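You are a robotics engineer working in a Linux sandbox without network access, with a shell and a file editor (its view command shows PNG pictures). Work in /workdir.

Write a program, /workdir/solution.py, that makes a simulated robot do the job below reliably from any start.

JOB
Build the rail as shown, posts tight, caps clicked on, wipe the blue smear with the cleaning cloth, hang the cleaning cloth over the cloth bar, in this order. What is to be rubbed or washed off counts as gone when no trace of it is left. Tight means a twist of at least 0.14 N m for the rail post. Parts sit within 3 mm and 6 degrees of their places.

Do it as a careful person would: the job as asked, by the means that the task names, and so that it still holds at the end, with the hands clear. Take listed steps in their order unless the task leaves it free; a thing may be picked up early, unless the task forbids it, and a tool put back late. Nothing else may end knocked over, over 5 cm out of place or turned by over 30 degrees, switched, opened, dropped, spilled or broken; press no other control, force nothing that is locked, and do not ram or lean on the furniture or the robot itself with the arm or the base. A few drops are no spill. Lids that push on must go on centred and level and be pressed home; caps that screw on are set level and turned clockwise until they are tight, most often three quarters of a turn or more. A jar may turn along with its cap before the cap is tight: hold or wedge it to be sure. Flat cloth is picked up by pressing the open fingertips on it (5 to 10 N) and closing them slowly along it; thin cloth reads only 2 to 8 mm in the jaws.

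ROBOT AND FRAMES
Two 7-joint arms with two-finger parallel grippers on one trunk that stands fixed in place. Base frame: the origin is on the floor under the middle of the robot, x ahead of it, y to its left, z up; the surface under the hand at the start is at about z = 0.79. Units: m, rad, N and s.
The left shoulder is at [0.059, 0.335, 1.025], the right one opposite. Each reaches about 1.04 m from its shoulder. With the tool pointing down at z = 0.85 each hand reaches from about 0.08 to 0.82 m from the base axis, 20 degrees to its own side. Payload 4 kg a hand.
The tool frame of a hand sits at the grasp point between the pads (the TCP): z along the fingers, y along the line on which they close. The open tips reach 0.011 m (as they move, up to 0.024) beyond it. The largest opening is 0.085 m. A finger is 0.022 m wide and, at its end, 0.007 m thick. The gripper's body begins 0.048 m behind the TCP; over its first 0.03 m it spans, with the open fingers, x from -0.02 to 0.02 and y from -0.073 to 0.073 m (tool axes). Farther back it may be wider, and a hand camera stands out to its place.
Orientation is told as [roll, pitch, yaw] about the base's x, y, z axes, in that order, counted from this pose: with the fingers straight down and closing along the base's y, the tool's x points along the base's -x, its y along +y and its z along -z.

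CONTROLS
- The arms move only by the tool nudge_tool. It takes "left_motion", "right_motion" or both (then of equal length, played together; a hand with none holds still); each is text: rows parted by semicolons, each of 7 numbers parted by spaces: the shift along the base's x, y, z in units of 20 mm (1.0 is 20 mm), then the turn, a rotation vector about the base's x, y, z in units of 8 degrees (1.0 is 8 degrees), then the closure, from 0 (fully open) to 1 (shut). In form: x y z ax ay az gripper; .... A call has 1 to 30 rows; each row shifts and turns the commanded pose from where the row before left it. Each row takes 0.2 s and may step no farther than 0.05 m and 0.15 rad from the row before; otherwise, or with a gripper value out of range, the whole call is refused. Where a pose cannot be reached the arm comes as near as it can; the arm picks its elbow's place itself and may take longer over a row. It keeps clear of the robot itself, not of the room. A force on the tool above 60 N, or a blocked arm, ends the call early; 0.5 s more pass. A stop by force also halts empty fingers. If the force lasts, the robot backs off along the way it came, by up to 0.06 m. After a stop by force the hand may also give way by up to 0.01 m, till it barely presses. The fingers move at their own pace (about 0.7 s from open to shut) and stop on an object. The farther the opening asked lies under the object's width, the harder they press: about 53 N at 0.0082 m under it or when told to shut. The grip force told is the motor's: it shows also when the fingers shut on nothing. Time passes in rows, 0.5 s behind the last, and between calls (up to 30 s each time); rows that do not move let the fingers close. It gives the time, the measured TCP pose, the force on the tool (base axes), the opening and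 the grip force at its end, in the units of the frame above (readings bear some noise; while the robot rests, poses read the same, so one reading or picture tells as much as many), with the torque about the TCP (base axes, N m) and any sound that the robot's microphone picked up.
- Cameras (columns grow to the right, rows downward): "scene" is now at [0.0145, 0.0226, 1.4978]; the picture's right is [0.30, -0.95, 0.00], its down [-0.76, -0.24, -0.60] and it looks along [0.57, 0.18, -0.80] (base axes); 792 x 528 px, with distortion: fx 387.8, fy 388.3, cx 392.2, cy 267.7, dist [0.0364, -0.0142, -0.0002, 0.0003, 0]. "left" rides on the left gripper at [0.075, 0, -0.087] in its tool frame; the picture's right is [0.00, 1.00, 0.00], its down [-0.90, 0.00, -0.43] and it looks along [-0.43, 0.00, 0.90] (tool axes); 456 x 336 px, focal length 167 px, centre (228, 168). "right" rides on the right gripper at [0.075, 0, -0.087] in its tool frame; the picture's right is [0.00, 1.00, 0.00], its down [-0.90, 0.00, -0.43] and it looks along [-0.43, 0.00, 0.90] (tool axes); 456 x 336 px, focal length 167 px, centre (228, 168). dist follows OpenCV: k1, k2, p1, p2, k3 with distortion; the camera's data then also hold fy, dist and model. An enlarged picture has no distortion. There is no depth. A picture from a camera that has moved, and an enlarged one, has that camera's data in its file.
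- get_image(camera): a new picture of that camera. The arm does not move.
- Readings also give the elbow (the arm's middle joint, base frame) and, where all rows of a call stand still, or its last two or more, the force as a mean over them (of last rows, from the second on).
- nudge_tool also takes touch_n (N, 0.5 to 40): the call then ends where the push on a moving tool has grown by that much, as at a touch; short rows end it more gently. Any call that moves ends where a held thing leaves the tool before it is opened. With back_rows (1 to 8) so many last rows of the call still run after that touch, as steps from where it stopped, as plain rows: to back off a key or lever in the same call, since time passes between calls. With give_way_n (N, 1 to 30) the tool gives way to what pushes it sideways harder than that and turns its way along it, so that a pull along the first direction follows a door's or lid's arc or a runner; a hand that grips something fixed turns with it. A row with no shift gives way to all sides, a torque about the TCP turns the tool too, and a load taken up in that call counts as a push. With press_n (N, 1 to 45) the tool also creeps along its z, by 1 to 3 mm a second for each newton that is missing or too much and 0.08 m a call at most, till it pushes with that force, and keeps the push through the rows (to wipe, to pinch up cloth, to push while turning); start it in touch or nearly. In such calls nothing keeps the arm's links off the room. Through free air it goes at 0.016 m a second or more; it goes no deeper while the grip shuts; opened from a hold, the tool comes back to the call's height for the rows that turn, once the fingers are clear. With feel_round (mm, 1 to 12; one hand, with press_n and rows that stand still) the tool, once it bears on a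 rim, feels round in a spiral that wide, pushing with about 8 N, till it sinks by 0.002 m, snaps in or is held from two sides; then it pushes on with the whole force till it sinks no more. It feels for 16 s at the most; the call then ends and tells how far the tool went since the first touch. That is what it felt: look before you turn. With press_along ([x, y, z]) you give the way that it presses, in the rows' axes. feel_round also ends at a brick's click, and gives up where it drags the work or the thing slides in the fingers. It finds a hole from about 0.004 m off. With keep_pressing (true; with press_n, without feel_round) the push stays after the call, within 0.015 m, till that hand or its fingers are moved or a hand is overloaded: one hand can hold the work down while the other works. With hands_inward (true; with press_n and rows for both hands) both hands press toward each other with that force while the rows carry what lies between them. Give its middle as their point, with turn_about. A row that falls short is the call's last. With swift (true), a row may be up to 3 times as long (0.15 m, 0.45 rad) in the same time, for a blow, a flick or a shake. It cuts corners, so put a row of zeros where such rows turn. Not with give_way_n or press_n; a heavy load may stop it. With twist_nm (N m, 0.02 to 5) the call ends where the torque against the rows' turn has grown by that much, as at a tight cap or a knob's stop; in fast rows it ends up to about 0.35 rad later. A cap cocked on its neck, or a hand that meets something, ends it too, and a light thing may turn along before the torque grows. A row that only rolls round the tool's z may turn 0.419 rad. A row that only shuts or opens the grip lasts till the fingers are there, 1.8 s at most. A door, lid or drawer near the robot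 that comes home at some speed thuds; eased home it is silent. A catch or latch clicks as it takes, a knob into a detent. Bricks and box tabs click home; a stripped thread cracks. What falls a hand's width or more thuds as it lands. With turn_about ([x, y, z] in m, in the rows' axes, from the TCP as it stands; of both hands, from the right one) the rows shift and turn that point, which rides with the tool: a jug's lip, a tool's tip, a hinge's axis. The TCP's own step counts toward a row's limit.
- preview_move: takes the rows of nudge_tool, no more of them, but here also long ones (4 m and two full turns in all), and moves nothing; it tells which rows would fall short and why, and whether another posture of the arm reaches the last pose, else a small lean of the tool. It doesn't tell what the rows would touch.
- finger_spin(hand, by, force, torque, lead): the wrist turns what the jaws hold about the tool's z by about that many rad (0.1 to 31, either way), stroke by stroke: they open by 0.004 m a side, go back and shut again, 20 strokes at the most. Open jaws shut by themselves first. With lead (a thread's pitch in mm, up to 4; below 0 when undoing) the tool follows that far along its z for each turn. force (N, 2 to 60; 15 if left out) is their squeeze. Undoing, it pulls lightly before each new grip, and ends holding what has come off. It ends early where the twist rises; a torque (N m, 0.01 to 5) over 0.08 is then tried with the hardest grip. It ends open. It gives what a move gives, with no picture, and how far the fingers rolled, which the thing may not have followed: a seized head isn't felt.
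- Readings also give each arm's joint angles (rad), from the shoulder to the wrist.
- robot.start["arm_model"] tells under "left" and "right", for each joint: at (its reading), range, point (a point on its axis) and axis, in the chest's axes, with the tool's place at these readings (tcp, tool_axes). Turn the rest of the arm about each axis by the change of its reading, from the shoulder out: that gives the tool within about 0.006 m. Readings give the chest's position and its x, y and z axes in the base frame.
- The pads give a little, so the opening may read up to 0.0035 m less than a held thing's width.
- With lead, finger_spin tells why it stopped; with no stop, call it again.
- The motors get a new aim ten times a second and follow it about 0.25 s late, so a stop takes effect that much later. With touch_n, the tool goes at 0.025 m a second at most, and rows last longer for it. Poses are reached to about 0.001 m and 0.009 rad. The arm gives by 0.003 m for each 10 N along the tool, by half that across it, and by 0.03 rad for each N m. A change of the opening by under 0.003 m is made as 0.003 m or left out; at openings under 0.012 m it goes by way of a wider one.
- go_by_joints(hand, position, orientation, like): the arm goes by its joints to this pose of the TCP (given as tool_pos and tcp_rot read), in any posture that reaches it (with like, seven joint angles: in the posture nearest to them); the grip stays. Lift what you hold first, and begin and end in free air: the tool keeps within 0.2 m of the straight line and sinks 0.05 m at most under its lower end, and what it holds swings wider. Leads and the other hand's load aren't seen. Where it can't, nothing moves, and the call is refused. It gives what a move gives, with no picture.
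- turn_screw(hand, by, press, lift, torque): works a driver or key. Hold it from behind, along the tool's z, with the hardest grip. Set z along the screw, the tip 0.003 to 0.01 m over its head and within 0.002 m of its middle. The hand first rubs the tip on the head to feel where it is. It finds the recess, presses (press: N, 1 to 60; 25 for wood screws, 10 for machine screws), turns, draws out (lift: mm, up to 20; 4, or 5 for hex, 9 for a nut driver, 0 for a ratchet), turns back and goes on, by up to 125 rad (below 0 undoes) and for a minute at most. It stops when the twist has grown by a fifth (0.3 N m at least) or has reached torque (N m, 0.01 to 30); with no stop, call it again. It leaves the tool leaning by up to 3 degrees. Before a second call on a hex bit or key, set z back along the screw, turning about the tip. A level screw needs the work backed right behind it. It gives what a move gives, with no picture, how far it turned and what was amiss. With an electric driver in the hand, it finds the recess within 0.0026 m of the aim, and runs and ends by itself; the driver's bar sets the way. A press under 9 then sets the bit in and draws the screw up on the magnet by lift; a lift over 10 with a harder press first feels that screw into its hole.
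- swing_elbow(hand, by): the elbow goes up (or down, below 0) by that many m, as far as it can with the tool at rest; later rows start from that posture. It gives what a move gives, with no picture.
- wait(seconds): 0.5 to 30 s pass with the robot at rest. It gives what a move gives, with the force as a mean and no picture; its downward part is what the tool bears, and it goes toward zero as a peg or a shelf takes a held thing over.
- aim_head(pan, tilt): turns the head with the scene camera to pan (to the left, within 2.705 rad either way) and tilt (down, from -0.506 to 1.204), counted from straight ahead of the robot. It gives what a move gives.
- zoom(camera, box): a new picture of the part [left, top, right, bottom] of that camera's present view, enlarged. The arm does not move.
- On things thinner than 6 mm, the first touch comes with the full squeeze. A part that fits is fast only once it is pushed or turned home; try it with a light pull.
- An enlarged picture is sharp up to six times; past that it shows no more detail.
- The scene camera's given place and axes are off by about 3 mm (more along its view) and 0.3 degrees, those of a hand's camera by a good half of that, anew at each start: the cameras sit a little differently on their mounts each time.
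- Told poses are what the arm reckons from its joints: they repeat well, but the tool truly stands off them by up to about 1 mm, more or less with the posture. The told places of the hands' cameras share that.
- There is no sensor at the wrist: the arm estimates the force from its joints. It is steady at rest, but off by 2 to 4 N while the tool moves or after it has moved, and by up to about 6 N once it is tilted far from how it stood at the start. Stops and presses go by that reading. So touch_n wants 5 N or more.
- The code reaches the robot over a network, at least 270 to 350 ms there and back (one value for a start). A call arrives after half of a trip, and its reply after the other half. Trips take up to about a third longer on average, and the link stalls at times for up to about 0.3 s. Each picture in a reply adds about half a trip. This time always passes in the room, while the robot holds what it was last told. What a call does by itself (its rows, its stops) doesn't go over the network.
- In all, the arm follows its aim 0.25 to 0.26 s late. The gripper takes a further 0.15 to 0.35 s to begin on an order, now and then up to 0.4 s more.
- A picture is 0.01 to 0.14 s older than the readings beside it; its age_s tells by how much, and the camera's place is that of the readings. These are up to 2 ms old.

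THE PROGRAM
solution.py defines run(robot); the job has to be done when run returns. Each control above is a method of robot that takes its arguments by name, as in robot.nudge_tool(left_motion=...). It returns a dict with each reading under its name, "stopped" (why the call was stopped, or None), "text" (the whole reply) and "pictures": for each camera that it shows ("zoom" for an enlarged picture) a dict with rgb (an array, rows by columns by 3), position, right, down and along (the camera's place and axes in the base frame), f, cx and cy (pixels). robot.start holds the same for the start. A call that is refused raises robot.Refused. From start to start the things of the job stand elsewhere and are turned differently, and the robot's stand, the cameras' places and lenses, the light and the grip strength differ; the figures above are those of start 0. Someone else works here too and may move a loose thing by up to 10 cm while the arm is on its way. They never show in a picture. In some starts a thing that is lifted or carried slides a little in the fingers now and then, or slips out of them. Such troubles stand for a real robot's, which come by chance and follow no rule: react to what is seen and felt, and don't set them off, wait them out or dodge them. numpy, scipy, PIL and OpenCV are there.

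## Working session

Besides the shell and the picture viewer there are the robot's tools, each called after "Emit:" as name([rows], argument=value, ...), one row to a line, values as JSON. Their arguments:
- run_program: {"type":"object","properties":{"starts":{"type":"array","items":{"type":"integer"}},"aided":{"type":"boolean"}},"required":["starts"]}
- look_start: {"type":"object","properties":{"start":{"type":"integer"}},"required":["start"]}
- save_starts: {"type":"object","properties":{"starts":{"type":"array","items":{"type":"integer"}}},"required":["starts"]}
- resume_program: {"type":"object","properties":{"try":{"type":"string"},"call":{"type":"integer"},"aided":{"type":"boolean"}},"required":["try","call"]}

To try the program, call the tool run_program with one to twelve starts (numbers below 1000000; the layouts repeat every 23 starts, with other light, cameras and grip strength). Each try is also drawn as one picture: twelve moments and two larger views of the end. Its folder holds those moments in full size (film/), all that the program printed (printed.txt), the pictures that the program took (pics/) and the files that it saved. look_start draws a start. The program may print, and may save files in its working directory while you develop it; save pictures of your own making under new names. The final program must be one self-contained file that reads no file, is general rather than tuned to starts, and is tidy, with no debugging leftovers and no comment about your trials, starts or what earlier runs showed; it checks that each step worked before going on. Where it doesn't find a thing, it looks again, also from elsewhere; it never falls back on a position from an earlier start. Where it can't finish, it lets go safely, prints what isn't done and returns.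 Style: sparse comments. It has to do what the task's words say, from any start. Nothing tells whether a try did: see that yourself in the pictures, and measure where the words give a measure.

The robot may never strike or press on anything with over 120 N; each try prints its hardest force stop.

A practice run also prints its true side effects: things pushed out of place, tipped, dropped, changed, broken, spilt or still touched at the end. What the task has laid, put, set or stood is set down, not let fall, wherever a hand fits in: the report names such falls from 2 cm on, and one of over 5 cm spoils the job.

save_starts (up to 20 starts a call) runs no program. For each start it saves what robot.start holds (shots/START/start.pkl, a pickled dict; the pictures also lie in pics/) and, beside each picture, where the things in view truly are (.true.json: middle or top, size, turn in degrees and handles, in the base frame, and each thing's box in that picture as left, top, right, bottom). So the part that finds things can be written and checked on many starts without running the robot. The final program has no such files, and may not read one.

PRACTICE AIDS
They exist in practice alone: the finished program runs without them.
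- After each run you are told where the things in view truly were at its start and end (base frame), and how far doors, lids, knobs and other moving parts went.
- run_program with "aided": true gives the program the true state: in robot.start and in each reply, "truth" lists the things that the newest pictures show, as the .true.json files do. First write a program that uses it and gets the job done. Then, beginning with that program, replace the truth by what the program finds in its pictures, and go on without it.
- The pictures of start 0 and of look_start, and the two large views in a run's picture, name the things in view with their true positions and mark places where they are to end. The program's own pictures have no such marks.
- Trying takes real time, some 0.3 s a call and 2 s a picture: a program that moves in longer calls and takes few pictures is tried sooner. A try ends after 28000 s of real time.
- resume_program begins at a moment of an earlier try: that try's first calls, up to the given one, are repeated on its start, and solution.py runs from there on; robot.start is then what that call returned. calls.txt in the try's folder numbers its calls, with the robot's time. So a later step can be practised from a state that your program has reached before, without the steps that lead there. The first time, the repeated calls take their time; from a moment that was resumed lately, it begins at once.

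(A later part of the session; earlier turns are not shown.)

```bash
cd /workdir && n=$(grep -n "SETBACK" runs/028_start127/log.txt | head -1| cut -d: -f1); sed -n "$((n-52)),$((n-18))p" runs/028_start127/log.txt | grep "~" | sed 's/ F\[[^]]*\]//' | cut -c1-150; for n in $(grep -n "has slipped" runs/028_start116/log.txt | cut -d: -f1); do ./lg 028_start116 $((n-18)) $((n)) 150; echo; done
```

```text
[314 656s]   ~ nudge l (434.5 -47.3 1050.4 yaw -93.9 tilt 169.2) w0.0283 g0.0 q[ 0.8  0.5  0.2  1.3 -0.3  1.3  1.1] e[0.19 0.19 1.4 ] 
[316 661s]   ~ nudge l (499.6 135.9 1089.5 yaw 21.6 tilt 179.8) w0.0283 g0.0 q[ 0.9  0.5  0.8  1.2 -0.3  1.6 -0.5] e[0.19 0.19 1.4 ] 
[318 665s]   ~ nudge l (360.2 458.0 1089.0 yaw 21.8 tilt 179.9) w0.0283 g0.1 q[ 0.5  0.   1.   1.7 -0.   1.4  0.1] e[0.08 0.33 1.44] 
[320 669s]  ~ nudge l (360.6 457.5 1089.1 yaw 21.8 tilt 179.9) w0.0403 g0.0 q[ 0.5  0.   0.9  1.7 -0.   1.4  0.1] e[0.08 0.33 1.44] 
[321 672s]  ~ nudge l (518.5 379.0 868.3 yaw 4.1 tilt 162.5) w0.0403 g0.1 q[ 0.3  0.8  0.7  1.4 -0.4  1.4  0.4] e[0.37 0.25 1.3 ] 
[323 676s]  ~ nudge l (503.9 376.3 821.3 yaw 4.1 tilt 163.2) w0.0403 g0.1 q[ 0.3  0.9  0.7  1.5 -0.5  1.3  0.5] e[0.37 0.24 1.29] {'touch_n': 9.0}
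[324 677s]  ~ nudge l (503.6 377.6 820.4 yaw 4.2 tilt 163.2) w0.0403 g0.0 q[ 0.3  0.9  0.7  1.5 -0.5  1.3  0.5] e[0.37 0.24 1.29] 
[325 678s]  ~ nudge l (503.6 377.6 820.5 yaw 4.2 tilt 163.2) w0.0248 g48.5 q[ 0.3  0.9  0.7  1.5 -0.5  1.3  0.5] e[0.37 0.24 1.29] 
[326 680s]  ~ nudge l (503.3 377.9 855.9 yaw 4.2 tilt 163.2) w0.0248 g48.0 q[ 0.3  0.8  0.7  1.5 -0.4  1.3  0.4] e[0.36 0.24 1.31] 
[327 682s]  ~ nudge l (438.1 408.1 855.6 yaw -0.2 tilt 179.7) w0.0248 g47.8 q[ 0.3  0.5  0.7  2.  -0.5  0.8  0.7] e[0.26 0.27 1.39] 
[328 686s]  ~ nudge l (438.4 408.4 826.4 yaw -0.2 tilt 179.6) w0.0248 g47.9 q[ 0.3  0.6  0.7  2.  -0.6  0.7  0.8] e[0.29 0.27 1.37] {'touch_n': 6.0}
[329 688s]   ~ nudge l (438.4 408.4 826.4 yaw -0.2 tilt 179.6) w0.0407 g0.0 q[ 0.3  0.6  0.7  2.  -0.6  0.7  0.8] e[0.29 0.27 1.37] 
[330 690s]   ~ nudge l (438.3 408.2 876.3 yaw -0.2 tilt 179.6) w0.0407 g0.1 q[ 0.3  0.5  0.8  2.  -0.4  0.9  0.7] e[0.25 0.27 1.39] 
[332 692s]   ~ nudge l (438.2 408.2 1090.3 yaw 10.8 tilt 179.8) w0.0407 g0.1 q[ 0.5  0.2  0.9  1.5 -0.2  1.5  0.2] e[0.15 0.29 1.43] 
[334 696s]   ~ nudge l (230.4 527.9 1089.9 yaw 48.6 tilt 179.8) w0.0407 g0.0 q[ 0.4 -0.3  1.   1.8  0.2  1.5 -0.4] e[-0.05  0.39  1.43] 
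[336 704s]  ~ nudge l (434.6 421.5 872.9 yaw -75.2 tilt 168.6) w0.0407 g0.1 q[ 1.9 -0.8  1.8  2.   0.8  1.   0.9] e[0.17 0.62 1.31] 
[337 708s]  ~ swing l (434.4 421.7 873.1 yaw -75.1 tilt 168.6) w0.0407 g0.2 q[ 2.5 -0.4  3.   2.  -0.2  0.8  1.9] e[0.22 0.41 1.41] {'hand': 'left', '
[349 732s]   -> (427.1 533.9 825.0 yaw 90.0 tilt 157.1)
[350 736s]  ~ nudge l (186.8 541.2 1089.7 yaw 58.1 tilt 179.8) w0.0412 g0.1 
[351 740s]  ~ nudge l (426.7 514.9 870.7 yaw 90.1 tilt 157.0) w0.0412 g0.0  (x1)
[352 740s]  fit#47 pick end cap v1 (426.6 540.9 806.5 yaw -43.7 tilt 0.0) d=[-0.5 -0.8  0. ] q=0.88
[353 743s]  ~ nudge l (426.1 532.7 825.5 yaw 90.1 tilt 157.0) w0.0412 g0.0 {'touch_n': 9.0}
[362 754s]  ~ nudge l (426.8 533.3 860.2 yaw 90.1 tilt 157.1) w0.0248 g57.7  (x9)
[362 754s] insert end cap (411.0 -243.1 1024.7 yaw -57.6 tilt 157.0)
[363 759s]  ~ nudge l (455.4 321.0 997.6 yaw 55.4 tilt 166.3) w0.0000 g31.7 
[363 759s]  ! heard: thud
[363 759s]  ! stopped in row 14 (left hand): the held thing left the tool
[363 759s]  SETBACK the end cap has slipped

[390 812s]   ~ nudge l (428.8 394.4 1089.6 yaw 55.1 tilt 179.8) w0.0405 g0.1 
[392 816s]   ~ nudge l (218.9 593.6 1088.9 yaw 58.2 tilt 179.7) w0.0405 g0.0  (x1)
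[393 816s]   fit#52 recognise end cap v3 (428.3 473.6 807.8 yaw -0.7 tilt 6.7) q=0.79
[393 816s]   -> True
[393 816s] pick end cap
[393 816s]  plan_grip left end cap w0.0246 (428.3 473.6 807.8 yaw -44.8 tilt 0.0)
[393 816s]   -> (432.1 477.4 825.1 yaw 45.0 tilt 162.8)
[394 823s]  ~ nudge l (442.7 487.4 872.6 yaw 45.0 tilt 162.7) w0.0405 g0.2 
[395 823s]  fit#53 pick end cap v1 (428.7 473.5 807.7 yaw -44.8 tilt 0.0) d=[ 0.4 -0.  -0. ] q=0.90
[396 827s]  ~ nudge l (432.9 477.2 825.4 yaw 45.0 tilt 162.8) w0.0405 g0.0 {'touch_n': 9.0}
[400 833s]  ~ nudge l (432.3 477.1 860.0 yaw 45.0 tilt 162.9) w0.0244 g58.0  (x4)
[400 833s] insert end cap (414.6 -243.8 1023.8 yaw 93.3 tilt 162.9)
[401 836s]  ~ nudge l (507.4 384.4 981.0 yaw 45.9 tilt 163.2) w0.0000 g39.1 
[401 836s]  ! heard: thud
[401 836s]  ! stopped in row 10 (left hand): the held thing left the tool
[401 836s]  SETBACK the end cap has slipped
```

```bash
cd /workdir && ls && wc -l src/*.py && cat mk && cat src/6_place.py
```

```text
bench.py
chk.py
cov.py
d_cloth.py
d_deck.py
d_fault.py
d_feel.py
d_res.py
dev.py
ed.py
exp.py
lg
lib0.py
mk
mkres.py
mont.py
off.py
old_vision.py
pics
rt.py
runs
sb
shots
solution.py
src
start0
t1.py
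t2.py
t3.py
t4.py
tr.py
  257 src/1_geometry.py
  181 src/2_vision.py
  167 src/3_search.py
  212 src/4_robot.py
  187 src/5_planning.py
  324 src/6_place.py
  239 src/7_build.py
  206 src/8_cloth.py
   24 src/9_main.py
 1797 total
#!/bin/bash
cd /workdir; cat src/[1-9]*.py "$@" > solution.py; python3 chk.py; wc -l solution.py


# ---------------------------------------------------------------- the workplace and what is known of it

SURE = 0.4
ON_THE_COUNTER = (0.004, 0.004, 0, 0, 0, 0.02)
ROUGHLY_FLAT = (0.005, 0.005, 0.005, 0.004, 0.004, 0.02)
CAMERA_DOUBT = np.array([0.002] * 3 + [0.004] * 3)


class Part:
    """A part of the rail: its seat on the foot, where it was last seen, and how far it is fitted."""

    def __init__(self, shape, seat):
        self.shape, self.seat, self.how = shape, frame(seat), HANDLING[shape]
        self.pose = None
        self.seated = self.fast = False
        self.offers = 0


class Workplace:
    def __init__(self, rig):
        self.rig, self.hand = rig, rig.hands["left"]
        self.foot = self.board = self.basin = None
        self.fixtures, self.first_views = [], []
        self.unready, self.surveyed, self.rail_lost = ["right", "left"], False, False
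        self.head_aims = itertools.cycle([(0.3, 0.93), (0.1, 1.0), (0.5, 0.85)])
        bar_z = FOOT_THICK + POST_BODY + BAR_RADIUS
        self.posts = [Part(POST, (-x, 0, FOOT_THICK)) for x in STUDS]
        self.bar = Part(BAR, bar_z * Z)
        caps = [Part(CAP, (-x, 0, bar_z + BAR_RADIUS + CAP_HEIGHT / 2)) for x in STUDS]
        self.parts = [Part(TRAY, RECESS_FLOOR * Z)] + self.posts + [self.bar] + caps

    # ---- the model

    def things(self, *but):
        """Solids of the foot and of the parts, in a hand or not."""
        solids = FOOT.at(self.foot)
        for part in self.parts:
            if part not in but and part.pose is not None:
                solids += part.shape.at(self.hand.pose @ self.hand.hold if part is self.hand.part else part.pose)
        return solids

    def obstacles(self, *but):
        if self.board is None:
            return []
        return self.fixtures + [s.moved(self.board) for s in BOARD.solids + BOARD_FITTINGS] + self.things(*but)

    def furnish(self):
        self.fixtures = TRUNK + [s.moved(self.basin) for s in FURNITURE] + [s.moved(self.board) for s in BYSTANDERS]

    def room_on_counter(self, points):
        """How far points lie from where things would fall off the counter or into the basin."""
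        below = apply(inverse(self.basin), points) * (1, 1, 0) - 0.15 * Z
        return np.minimum(-COUNTER_TOP.distance(below), BOWL.distance(below))

    def set_foot(self, pose):
        for part in self.parts:
            if part.seated:
                part.pose = pose @ inverse(self.foot) @ part.pose
        self.foot = pose

    # ---- moving about

    def home(self, hand):
        return hand.upright(SHOULDER[hand.side] * (1, 0.95, 1) + (0.36, 0, 0.105))

    def unwind(self):
        """Bring the working arm home in the elbow-up posture, with its joints in the middle of their ranges."""
        hand, home = self.hand, self.home(self.hand)
        hand.shift(max(home[2, 3] - hand.pose[2, 3], 0) * Z, step=0.03)
        self.rig.call("go_by_joints", hand=hand.side, position=home[:3, 3].tolist(), like=[0, 0.2, 0, 1.5, 0, 1.5, 0],
                      orientation=Rotation.from_matrix(home[:3, :3] @ TOOL_DOWN).as_euler("xyz").tolist())

    def travel(self, goal):
        hand, shoulder = self.hand, SHOULDER[self.hand.side]
        if abs(hand.reading("joint angles")[0]) > 1.7 and hand.pose[2, 3] > 1.07 and hand.reading("grasp_force") < 3:
            with suppress(Setback):
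                self.unwind()
        other = [solid for other in self.rig.hands.values() if other is not hand for solid in other.solids()]
        hand.move(*plan_route(hand, goal, self.obstacles(hand.part) + other, self.room_on_counter))
        sideways = np.cross(unit(apply(goal, -WRIST * Z) - shoulder), Z)
        if abs(sideways @ (hand.reading("elbow") - shoulder)) > 0.12:
            self.rig.call("swing_elbow", hand=hand.side, by=0.3)

    def park(self):
        """Take the working hand out of the way of the other one and of the head's view."""
        hand = self.hand
        if hand.pose[2, 3] < 1.3:
            self.travel(self.home(hand))
            if hand.side == "right":
                hand.move(hand.upright(SHOULDER["right"] + (0.42, 0.015, 0.53), lean=1.3))

    def use(self, side):
        if side != self.hand.side:
            self.park()
            self.hand = self.rig.hands[side]
        if self.hand.pose[2, 3] > 1.3:
            self.hand.move(self.home(self.hand))
        return self.hand

    def use_for(self, point):
        """Go on with the working hand if it stands upright over this point with ease, else with the better one."""
        strains = {side: strain(side, hand.upright(point)) for side, hand in self.rig.hands.items()}
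        return self.use(self.hand.side if strains[self.hand.side] < 0.3 else min(strains, key=strains.get))

    def get_ready(self):
        self.unready.reverse()
        self.hand = self.rig.hands[self.unready[-1]]
        self.unwind()
        self.park()
        self.unready.pop()

    def edge_home(self):
        self.hand.shift((self.home(self.hand) - self.hand.pose)[:3, 3] / 2, step=0.03)

    def look_afresh(self):
        pan, tilt = next(self.head_aims)
        self.rig.aim_head(pan, tilt)
        self.park()

    def prepare(self):
        persist(self.get_ready, lambda: not self.unready, self.edge_home, tries=8)
        persist(self.survey, lambda: self.surveyed, self.look_afresh, tries=5)
        self.take_stock()

    # ---- looking

    def wide_view(self):
        camera = self.rig.mounts["scene"]
        return self.rig.look("scene", apply(camera, Z), 2.0)

    def find_flat(self, shape, views, blockers=()):
        """The pose of the foot or the board on the counter; the fit leaves room for the head camera's errors."""
        rough = search([loop for loop, _ in shape.rims], COUNTER, views, 10, blockers)
        rough = [guess for guess in rough if self.room_on_counter(guess[:3, 3]) > 0.035
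                 and clearance(blockers, apply(guess, 0.9 * shape.solids[0].surface(0.03))) >= 0][:3]
        fits = [fit(shape, guess, self.rig.watch("scene", shape, guess), ROUGHLY_FLAT, None, blockers) for guess in rough]
        fits = [found for found in fits if found.quality > SURE and found.support > 1.3 * SURE]
        if not fits:
            raise Setback(f"the {shape.name} is not to be seen")
        pose = max(fits, key=lambda found: found.evidence).pose
        return frame(at_height(pose[:3, 3], COUNTER), turn(heading(pose[:3, 0]) * Z))

    def find_basin(self, views):
        found = search([BASIN_OUTLINE], COUNTER, views, 1, turns=(-0.1, 0.1), area=((0.55, 1.1), (-0.5, 0.3)))
        if not found:
            raise Setback("the basin is not to be seen")
        self.basin = found[0]

    def true_up(self, side):
        """Correct a hand's camera by views of the foot from all round."""
        hand, views = self.use(side), []
        spot = apply(self.foot, -0.05 * np.sign(SHOULDER[side][1]) * X)
        for z, roll in ((1.03, -0.6), (0.92, -1.7), (0.92, 0.0), (0.92, 1.7), (1.03, 0.9)):
            self.travel(hand.upright(at_height(spot, z), roll))
            views += [view for x in (-0.09, 0.09) for view in self.rig.look(side, apply(self.foot, x * X), 0.11)]
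        (foot,), quality = fit_camera([(FOOT, self.foot)], views, CAMERA_DOUBT, loose=True)
        if quality < 0.55:
            self.rig.corrections[side][:] = np.eye(4)
            raise Setback(f"the {side} camera's views of the foot don't agree")
        self.foot = foot

    def survey(self):
        """Find the foot, the board and the basin, and true up the three cameras on them."""
        views = self.wide_view()
        self.find_basin(views)
        foot = self.find_flat(FOOT, views)
        self.foot, self.board = foot, self.find_flat(BOARD, views, FOOT.at(foot))
        for post, peg in zip(self.posts, PEGS):
            post.pose = self.board @ frame(at_height(peg, BOARD_THICK))
        self.furnish()
        for side in ("right", "left"):
            self.true_up(side)
        self.park()
        board = fit(BOARD, self.board, self.rig.watch("left", BOARD, self.board), ON_THE_COUNTER)
        if board.quality < 0.8 * SURE:
            raise Setback("the cameras don't agree on the parts board")
        self.board = board.pose
        known = [(FOOT, self.foot), (BOARD, self.board)]
        fit_camera(known, [view for thing in known for view in self.rig.watch("scene", *thing)], 2 * CAMERA_DOUBT)
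        self.find_basin(views)
        self.furnish()
        self.surveyed = True

    def viewpoint(self, target, views, blockers):
        """A pose from which the working hand's camera sees a point from a new side."""
        hand, options = self.hand, []
        offsets = [0 * X] + [radius * level(way) for radius in (0.08, 0.16, 0.24) for way in FACINGS[::2]]
        for offset, roll in itertools.product(offsets, (0.0, -0.8, 0.8, -1.6, 1.6)):
            pose = hand.upright(at_height(target + offset, LOOK_HEIGHT), roll)
            camera = pose @ self.rig.mounts[hand.side]
            right, down, depth = apply(inverse(camera), target)
            if abs(right) < 0.8 * depth and -0.7 * depth < down < 0.15 * depth:
                news = min([0.75] + [angle_between(camera[:3, 3] - target, view.eye - target) for view in views])
                way = apart(pose[:3, 3], hand.pose[:3, 3]) + 0.1 * angle_between(pose[:3, 0], hand.pose[:3, 0])
                options.append((effort(hand.side, pose) + way + 2 * depth - 2.5 * news, pose))

        def extra(pose):
            eye = (pose @ self.rig.mounts[hand.side])[:3, 3]
            hidden = any(solid.hides(eye, target, 0.008) for solid in blockers if solid.distance(target) > 0.02)
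            return 3.0 * hidden + crowding(obstacles, pose, FULL_OPENING)

        obstacles = self.obstacles()
        pose = cheapest(options, extra)[1]
        if pose is None:
            raise Setback("there is no place to look from")
        return pose

    def inspect(self, part, guess):
        """Look at a guessed pose from several sides, and take the part to be there if its shape fits."""
        shape, blockers = part.shape, self.things(part)
        middle = apply(guess, shape.middle)
        if apart(middle, SHOULDER[self.hand.side]) > 0.65:
            self.use_for(at_height(middle, LOOK_HEIGHT))
        views = self.rig.watch("scene", shape, guess)
        for _ in range(2):
            self.travel(self.viewpoint(middle, views, self.obstacles(part)))
            views += self.rig.watch(self.hand.side, shape, guess)
        found = recognise(shape, guess, views, blockers)
        if found.quality > SURE:
            part.pose = found.pose
        return found.quality > SURE

    def overview(self):
        rig, side = self.rig, self.hand.side
        below = apply(self.hand.pose, (0.02, 0, 0.3))
        views = [view for y in (-0.1, 0.42) for view in rig.look("scene", (self.basin[0, 3] - 0.33, y, COUNTER), 0.26)]
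        return views + [view for y in (-0.13, 0.13) for view in rig.look(side, below + y * self.hand.pose[:3, 1], 0.18)]

    def candidates(self, part, views):
        """Rough poses for a part over the counter and apart from the known things, the likeliest first."""
        shape, known = part.shape, self.things(part)
        poses = [pose for pose in guesses(shape, views, known, self.first_views)
                 if self.room_on_counter(apply(pose, shape.middle)) > -0.012
                 and clearance(known, apply(pose, [shape.middle])) > -0.003]
        if shape in (TRAY, BAR):
            return poses
        fits = [recognise(shape, pose, views, known) if shape is POST else
                fit(shape, pose, views, (0.004, 0.004, 0.004, 0.3, 0.3, 0), blockers=known) for pose in poses]
        return [found.pose for found in sorted(fits, key=lambda found: -found.quality) if found.quality > 0.6 * SURE]

    def locate(self, part):
        """Measure a loose part where it was last seen; if it is gone, search from one place after another."""
        if part.pose is not None and self.inspect(part, part.pose):
            return
        part.pose, tried = None, []
        for spot in (self.board[:3, 3], apply(self.board, 0.25 * X), self.foot[:3, 3], apply(self.board, -0.12 * X)):
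            hand = self.use_for(at_height(spot, 1.1))
            self.travel(hand.upright(at_height(spot, 1.1)))
            views = self.overview()
            self.track_board(views)
            for guess in self.candidates(part, views)[:4]:
                if all(np.abs(guess - pose)[:3, 3].max() > 0.008 for pose in tried):
                    tried.append(guess)
                    if self.inspect(part, guess):
                        return
        raise Stuck(f"the {part.shape.name} is not to be found")

    def track_board(self, views):
        found = fit(BOARD, self.board, views, ON_THE_COUNTER, blockers=self.things())
        with suppress(Setback):
            self.board = found.pose if found.quality > SURE else self.find_flat(BOARD, views, FOOT.at(self.foot))

    def take_stock(self):
        views = self.overview()
        for part in self.parts:
            if part.pose is None:
                part.pose = next(iter(self.candidates(part, views)), None)
        self.first_views = views[:2]
        behind = apply(self.board, plan_grid(((-0.4, 0.12), (0.11, 0.4)), 0))
        for view in self.rig.look("scene", behind.mean((0, 1)), 0.2):
            self.fixtures += clutter(view, behind, self.things())

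    def rail_shape(self):
        shape = FOOT
        for post in self.posts:
            if post.fast:
                shape = shape.joined(POST, post.seat)
        return shape

    def rail_blockers(self):
        return self.things(*(post for post in self.posts if post.fast))[len(FOOT.solids):]

    def track_rail(self, near=None, views=()):
        """Measure the rail round a point with the working hand's camera, and with the head's where that isn't enough."""
        below = at_height(self.foot[:3, 3] if near is None else near, COUNTER + FOOT_THICK)
        if near is not None:
            views = [*views, *self.rig.look(self.hand.side, below, 0.08 if apart(below, self.foot[:3, 3]) > 0.1 else 0.2)]

        def measured(views):
            return fit(self.rail_shape(), self.foot, views, (0.003, 0.003, 0, 0, 0, 0.012), frame(below), self.rail_blockers())

        found = measured(views)
        if found.quality < 1.2 * SURE:
            found = measured([*views, *self.rig.watch("scene", FOOT, self.foot)])
        if found.quality < 0.8 * SURE:
            self.find_rail()
            raise Setback("the rail is not where it was")
        self.set_foot(found.pose)

    def find_rail(self):
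        self.rail_lost = True
        self.set_foot(self.find_flat(FOOT, self.wide_view()))
        self.rail_lost = False

    def measure_hold(self, at_seat=True):
        """Measure the part in the working hand, and its seat on the rail."""
        hand, shape = self.hand, self.hand.part.shape
        held, pads = hand.pose @ hand.hold, hand.pose @ frame(0.012 * Z)
        views = self.rig.watch(hand.side, shape, held) or self.rig.look(hand.side, apply(pads, 0.04 * X), 0.06)
        if at_seat:
            more = views if shape is CAP else self.rig.watch("scene", FOOT, self.foot) if shape is TRAY else []
            self.track_rail((self.foot @ hand.part.seat)[:3, 3], more)
        from_head = self.rig.watch("scene", shape, held)
        if at_seat and shape is BAR:
            rail_views = from_head + self.rig.watch("scene", FOOT, self.foot)
            fit_camera([(self.rail_shape(), self.foot)], rail_views, CAMERA_DOUBT / 2)
        near, far = (fit(shape, held, views + from_head, np.multiply(hand.part.how.play, (doubt, 1, doubt, 1, doubt, 1)),
                         pads, self.things(hand.part)) for doubt in (1, 3))
        found = far if far.quality > near.quality + 0.08 else near
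        if found.quality < SURE:
            raise Setback(f"the {shape.name} is not seen well in the hand")
        hand.hold = inverse(hand.pose) @ found.pose
```

```bash
cd /workdir && cat src/4_robot.py src/9_main.py
```

```text
# ---------------------------------------------------------------- the robot

class Setback(Exception):
    """A step did not go as planned and has to be taken up afresh."""


class Stuck(Setback):
    """A setback that is unlikely to pass."""


def persist(step, is_done, recover, tries):
    """Repeat a step till it is done, recovering from setbacks; raise the last of them if it never is."""
    reason = "it took too many tries"
    while tries > 0 and not is_done():
        tries -= 1
        try:
            step()
        except Setback as setback:
            reason, tries = str(setback), tries // 2 if isinstance(setback, Stuck) else tries
            with suppress(Setback):
                recover()
    if not is_done():
        raise Setback(reason)


def attitude(facing, lean=0.0):
    """Tool axes with the camera's side turned to `facing`, and the wrist leaning away from that side."""
    return turn(facing * Z) @ turn(-lean * Y) @ np.diag([1.0, -1.0, -1.0])


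def bearing_from(side, point):
    return heading(np.asarray(point) - SHOULDER[side])


def posture(side, pose):
    """Stretch, forearm twist, wrist bend and tool roll of the elbow-up arm at a tool pose."""
    reach = apply(pose, -WRIST * Z) - SHOULDER[side]
    stretch, along = np.linalg.norm(reach), unit(reach)
    elbow_axis = unit(np.cross(Z, along))
    cosine = np.clip((UPPER_ARM ** 2 + stretch ** 2 - FOREARM ** 2) / (2 * UPPER_ARM * stretch), -1, 1)
    forearm = unit(reach - UPPER_ARM * (cosine * along + np.sqrt(1 - cosine ** 2) * np.cross(along, elbow_axis)))
    hinge = unit(np.cross(forearm, pose[:3, 2]))
    roll = np.arctan2(pose[:3, 0] @ hinge, -pose[:3, 1] @ hinge)
    return stretch, angle_between(hinge, elbow_axis), angle_between(forearm, pose[:3, 2]), roll


def strain(side, pose):
    """0 where the arm is at ease, 1 where one of its joints comes near its limit."""
    stretch, twist, bend, roll = posture(side, pose)
    return max(0.0, (stretch - 0.62) / 0.095, (0.36 - stretch) / 0.09, (twist - 1.2) / 0.9, (bend - 1.6) / 0.35,
               (0.7 - bend) / 0.45, (abs(roll) - 1.7) / 1.15) ** 2


def route(side, waypoints, step, first_roll=None):
    """Poses along the waypoints, turning the way that keeps the last joint inside its range."""
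    keys = []
    for pose in waypoints:
        tilt = swing(-Z, pose[:3, 2])
        roll = posture(side, pose)[3] if keys or first_roll is None else first_roll
        about = bearing_from(side, apply(pose, -WRIST * Z)) + roll
        keys.append(np.array([*pose[:3, 3], *tilt, about + wrap(heading(turn(-tilt) @ pose[:3, 0]) - about)]))
    poses = waypoints[:1]
    for a, b in zip(keys, keys[1:]):
        count = int(max(np.linalg.norm((b - a)[:3]) / step, np.linalg.norm((b - a)[3:]) / 0.12)) + 1
        poses += [frame(key[:3], turn(key[3:6]) @ attitude(key[6])) for key in np.linspace(a, b, count + 1)[1:]]
    return poses


class Hand:
    def __init__(self, rig, side):
        self.rig, self.side = rig, side
        self.closure = 0.0
        self.part = self.hold = None

    def reading(self, name):
        return np.asarray(self.rig.state[f"{self.side}_{name}"], float)

    @property
    def pose(self):
        axes = Rotation.from_euler("xyz", self.reading("tcp_rot")).as_matrix() @ TOOL_DOWN
        return frame(self.reading("tool_pos"), axes)

    @property
    def opening(self):
        return float(np.clip(self.reading("width"), 0, FULL_OPENING))

    def solids(self):
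        tool, elbow, shoulder = self.pose, self.reading("elbow"), SHOULDER[self.side]
        arm = [rod(shoulder - 0.3 * Z, shoulder + 0.05 * Z, 0.06), rod(elbow, apply(tool, -WRIST * Z), 0.055),
               rod(shoulder, elbow + 0.05 * unit(elbow - shoulder), 0.07)]
        return arm + [s.moved(tool) for s in finger_solids(self.opening) + hand_solids(self.opening)]

    def upright(self, position, roll=0.0, lean=0.0):
        return frame(position, attitude(bearing_from(self.side, position) + roll, lean))

    def route(self, waypoints, step):
        roll = self.reading("joint angles")[6] * (-1 if self.side == "left" else 1)
        return route(self.side, [self.pose] + list(waypoints), step, roll)

    def grips(self, width):
        return abs(self.opening - width) < 0.0035 and self.reading("grasp_force") > 3

    def has_slipped(self):
        return self.part is not None and not self.grips(self.part.how.width)

    def nudge(self, steps, **options):
        """Play (shift, turn) steps; tells whether they ended at the touch asked for."""
        # A post that slides down to its pin stops no call, so it goes in short ones.
        size = 3 if self.part and self.part.shape is POST and not options else 30
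        for k in range(0, len(steps), size):
            rows = [[*np.divide(shift, 0.02), *np.degrees(twist) / 8, self.closure] for shift, twist in steps[k:k + size]]
            motion = "; ".join(" ".join(f"{value:.5f}" for value in row) for row in rows)
            stopped = self.rig.call("nudge_tool", **{f"{self.side}_motion": motion}, **options)["stopped"]
            if self.has_slipped():
                raise Setback(f"the {self.part.shape.name} has slipped")
            if stopped and ("as was asked" in stopped or "feel_round" in options):
                return True
            if stopped:
                raise Setback(stopped)
        return False

    def follow(self, *waypoints, step=0.03, **options):
        poses = self.route(waypoints, step)
        steps = [(b[:3, 3] - a[:3, 3], rotvec(b[:3, :3] @ a[:3, :3].T)) for a, b in zip(poses, poses[1:])]
        return self.nudge(steps, **options)

    def move(self, *waypoints, step=0.03):
        self.follow(*waypoints, step=step)
        for allowed in (0.003, 0.008):
            miss = inverse(self.pose) @ waypoints[-1]
            if np.linalg.norm(miss[:3, 3]) + 0.1 * np.linalg.norm(rotvec(miss[:3, :3])) < allowed:
                return
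            self.follow(waypoints[-1], step=0.01)
        raise Setback(f"the {self.side} hand did not get where it was sent")

    def shift(self, by, step=0.01, **options):
        count = int(np.linalg.norm(by) / step) + 1
        return self.nudge([(np.divide(by, count), 0 * Z)] * count, **options)

    def stand(self, rows=1, **options):
        self.nudge([(0 * Z, 0 * Z)] * rows, **options)

    def settle(self, goal, points=(0 * Z,)):
        """Trim the pose till the given points of the tool stand over the places that the goal gives them."""
        for allowed in np.linspace(0.0003, 0.0006, 7):
            miss = apply(goal, points) - apply(self.pose, points)
            twist = rotvec(goal[:3, :3] @ self.pose[:3, :3].T)
            if np.abs(miss * (1, 1, 0.3)).max() < allowed and np.linalg.norm(twist) < 0.015:
                return
            if len(points) == 1 and np.linalg.norm(twist) < 0.01:
                twist = 0 * Z
            lever = self.pose[:3, :3] @ np.mean(points, 0)
            self.nudge([(0.7 * (miss.mean(0) - np.cross(twist, lever)), 0.7 * twist)])

    def open_to(self, opening):
        closure = float(np.clip(1 - opening / FULL_OPENING, 0, 1))
        if closure != self.closure:
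            self.closure = closure
            self.stand()


class Rig:
    """The robot: its latest readings, its hands and its cameras."""

    def __init__(self, robot):
        self.robot, self.state, self.snaps = robot, dict(robot.start), 0
        self.hands = {side: Hand(self, side) for side in SHOULDER}
        self.lenses, self.mounts, self.corrections = {}, {}, {}
        for camera in ("scene", "left", "right"):
            self.corrections[camera] = np.eye(4)
            self.learn(camera)

    def call(self, name, **arguments):
        try:
            reply = getattr(self.robot, name)(**arguments)
        except self.robot.Refused as refusal:
            raise Setback(f"{name} was refused: {refusal}") from None
        self.state.update(reply)
        self.snaps += any("heard" in line and ("snap" in line or "click" in line) for line in reply["text"].split("\n"))
        return reply

    def carrier(self, camera):
        return self.hands[camera].pose if camera in self.hands else np.eye(4)

    def learn(self, camera):
        self.lenses[camera] = View(self.call("get_image", camera=camera)["pictures"][camera], np.eye(4), ())
        self.mounts[camera] = inverse(self.carrier(camera)) @ self.lenses[camera].told

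    def aim_head(self, pan, tilt):
        self.call("aim_head", pan=pan, tilt=tilt)
        self.learn("scene")

    def look(self, camera, point, radius):
        """A list with an enlarged view of the space round a point, or an empty one where the camera can't see it."""
        lens, pose = self.lenses[camera], self.carrier(camera) @ self.mounts[camera]
        blockers = [solid for hand in self.hands.values() for solid in hand.solids()]
        local = apply(inverse(pose), point)
        if local[2] < 0.03:
            return []
        size = np.array(lens.rgb.shape[1::-1], float)
        centre = lens.centre + lens.f * local[:2] / local[2]
        if (centre < 0).any() or (centre > size).any():
            return []
        half = size * np.clip(lens.f[1] * radius * np.linalg.norm(local) / local[2] ** 2 / size[1], 1 / 12, 1 / 2)
        centre = np.clip(centre, half, size - half)
        corners = np.clip([centre - half, centre + half], 0, size).ravel().tolist()
        return [View(self.call("zoom", camera=camera, box=corners)["pictures"]["zoom"], self.corrections[camera], blockers)]

    def watch(self, camera, shape, pose):
        return [view for point, radius in shape.sights for view in self.look(camera, apply(pose, point), radius)]


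# ---------------------------------------------------------------- the job

def run(robot):
    place = Workplace(Rig(robot))
    builder, cleaner = Builder(place), Cleaner(place)
    to_do = ["build the rail", "wipe the blue smear", "hang the cleaning cloth over the bar"]
    try:
        place.prepare()
        with suppress(Setback):
            cleaner.find_smear()
        builder.build()
        to_do.pop(0)
        persist(cleaner.wipe, lambda: cleaner.wiped, cleaner.recover, tries=6)
        to_do.pop(0)
        persist(cleaner.hang, lambda: cleaner.hung, cleaner.recover, tries=8)
    except Setback as setback:
        for step in (builder.put_down, cleaner.put_down, place.park):
            with suppress(Setback):
                step()
        print(f"Stopped: {setback}. Not done: {', '.join(to_do)}.")
    else:
        print("The rail is built, the smear is wiped off and the cloth hangs over the bar.")
```

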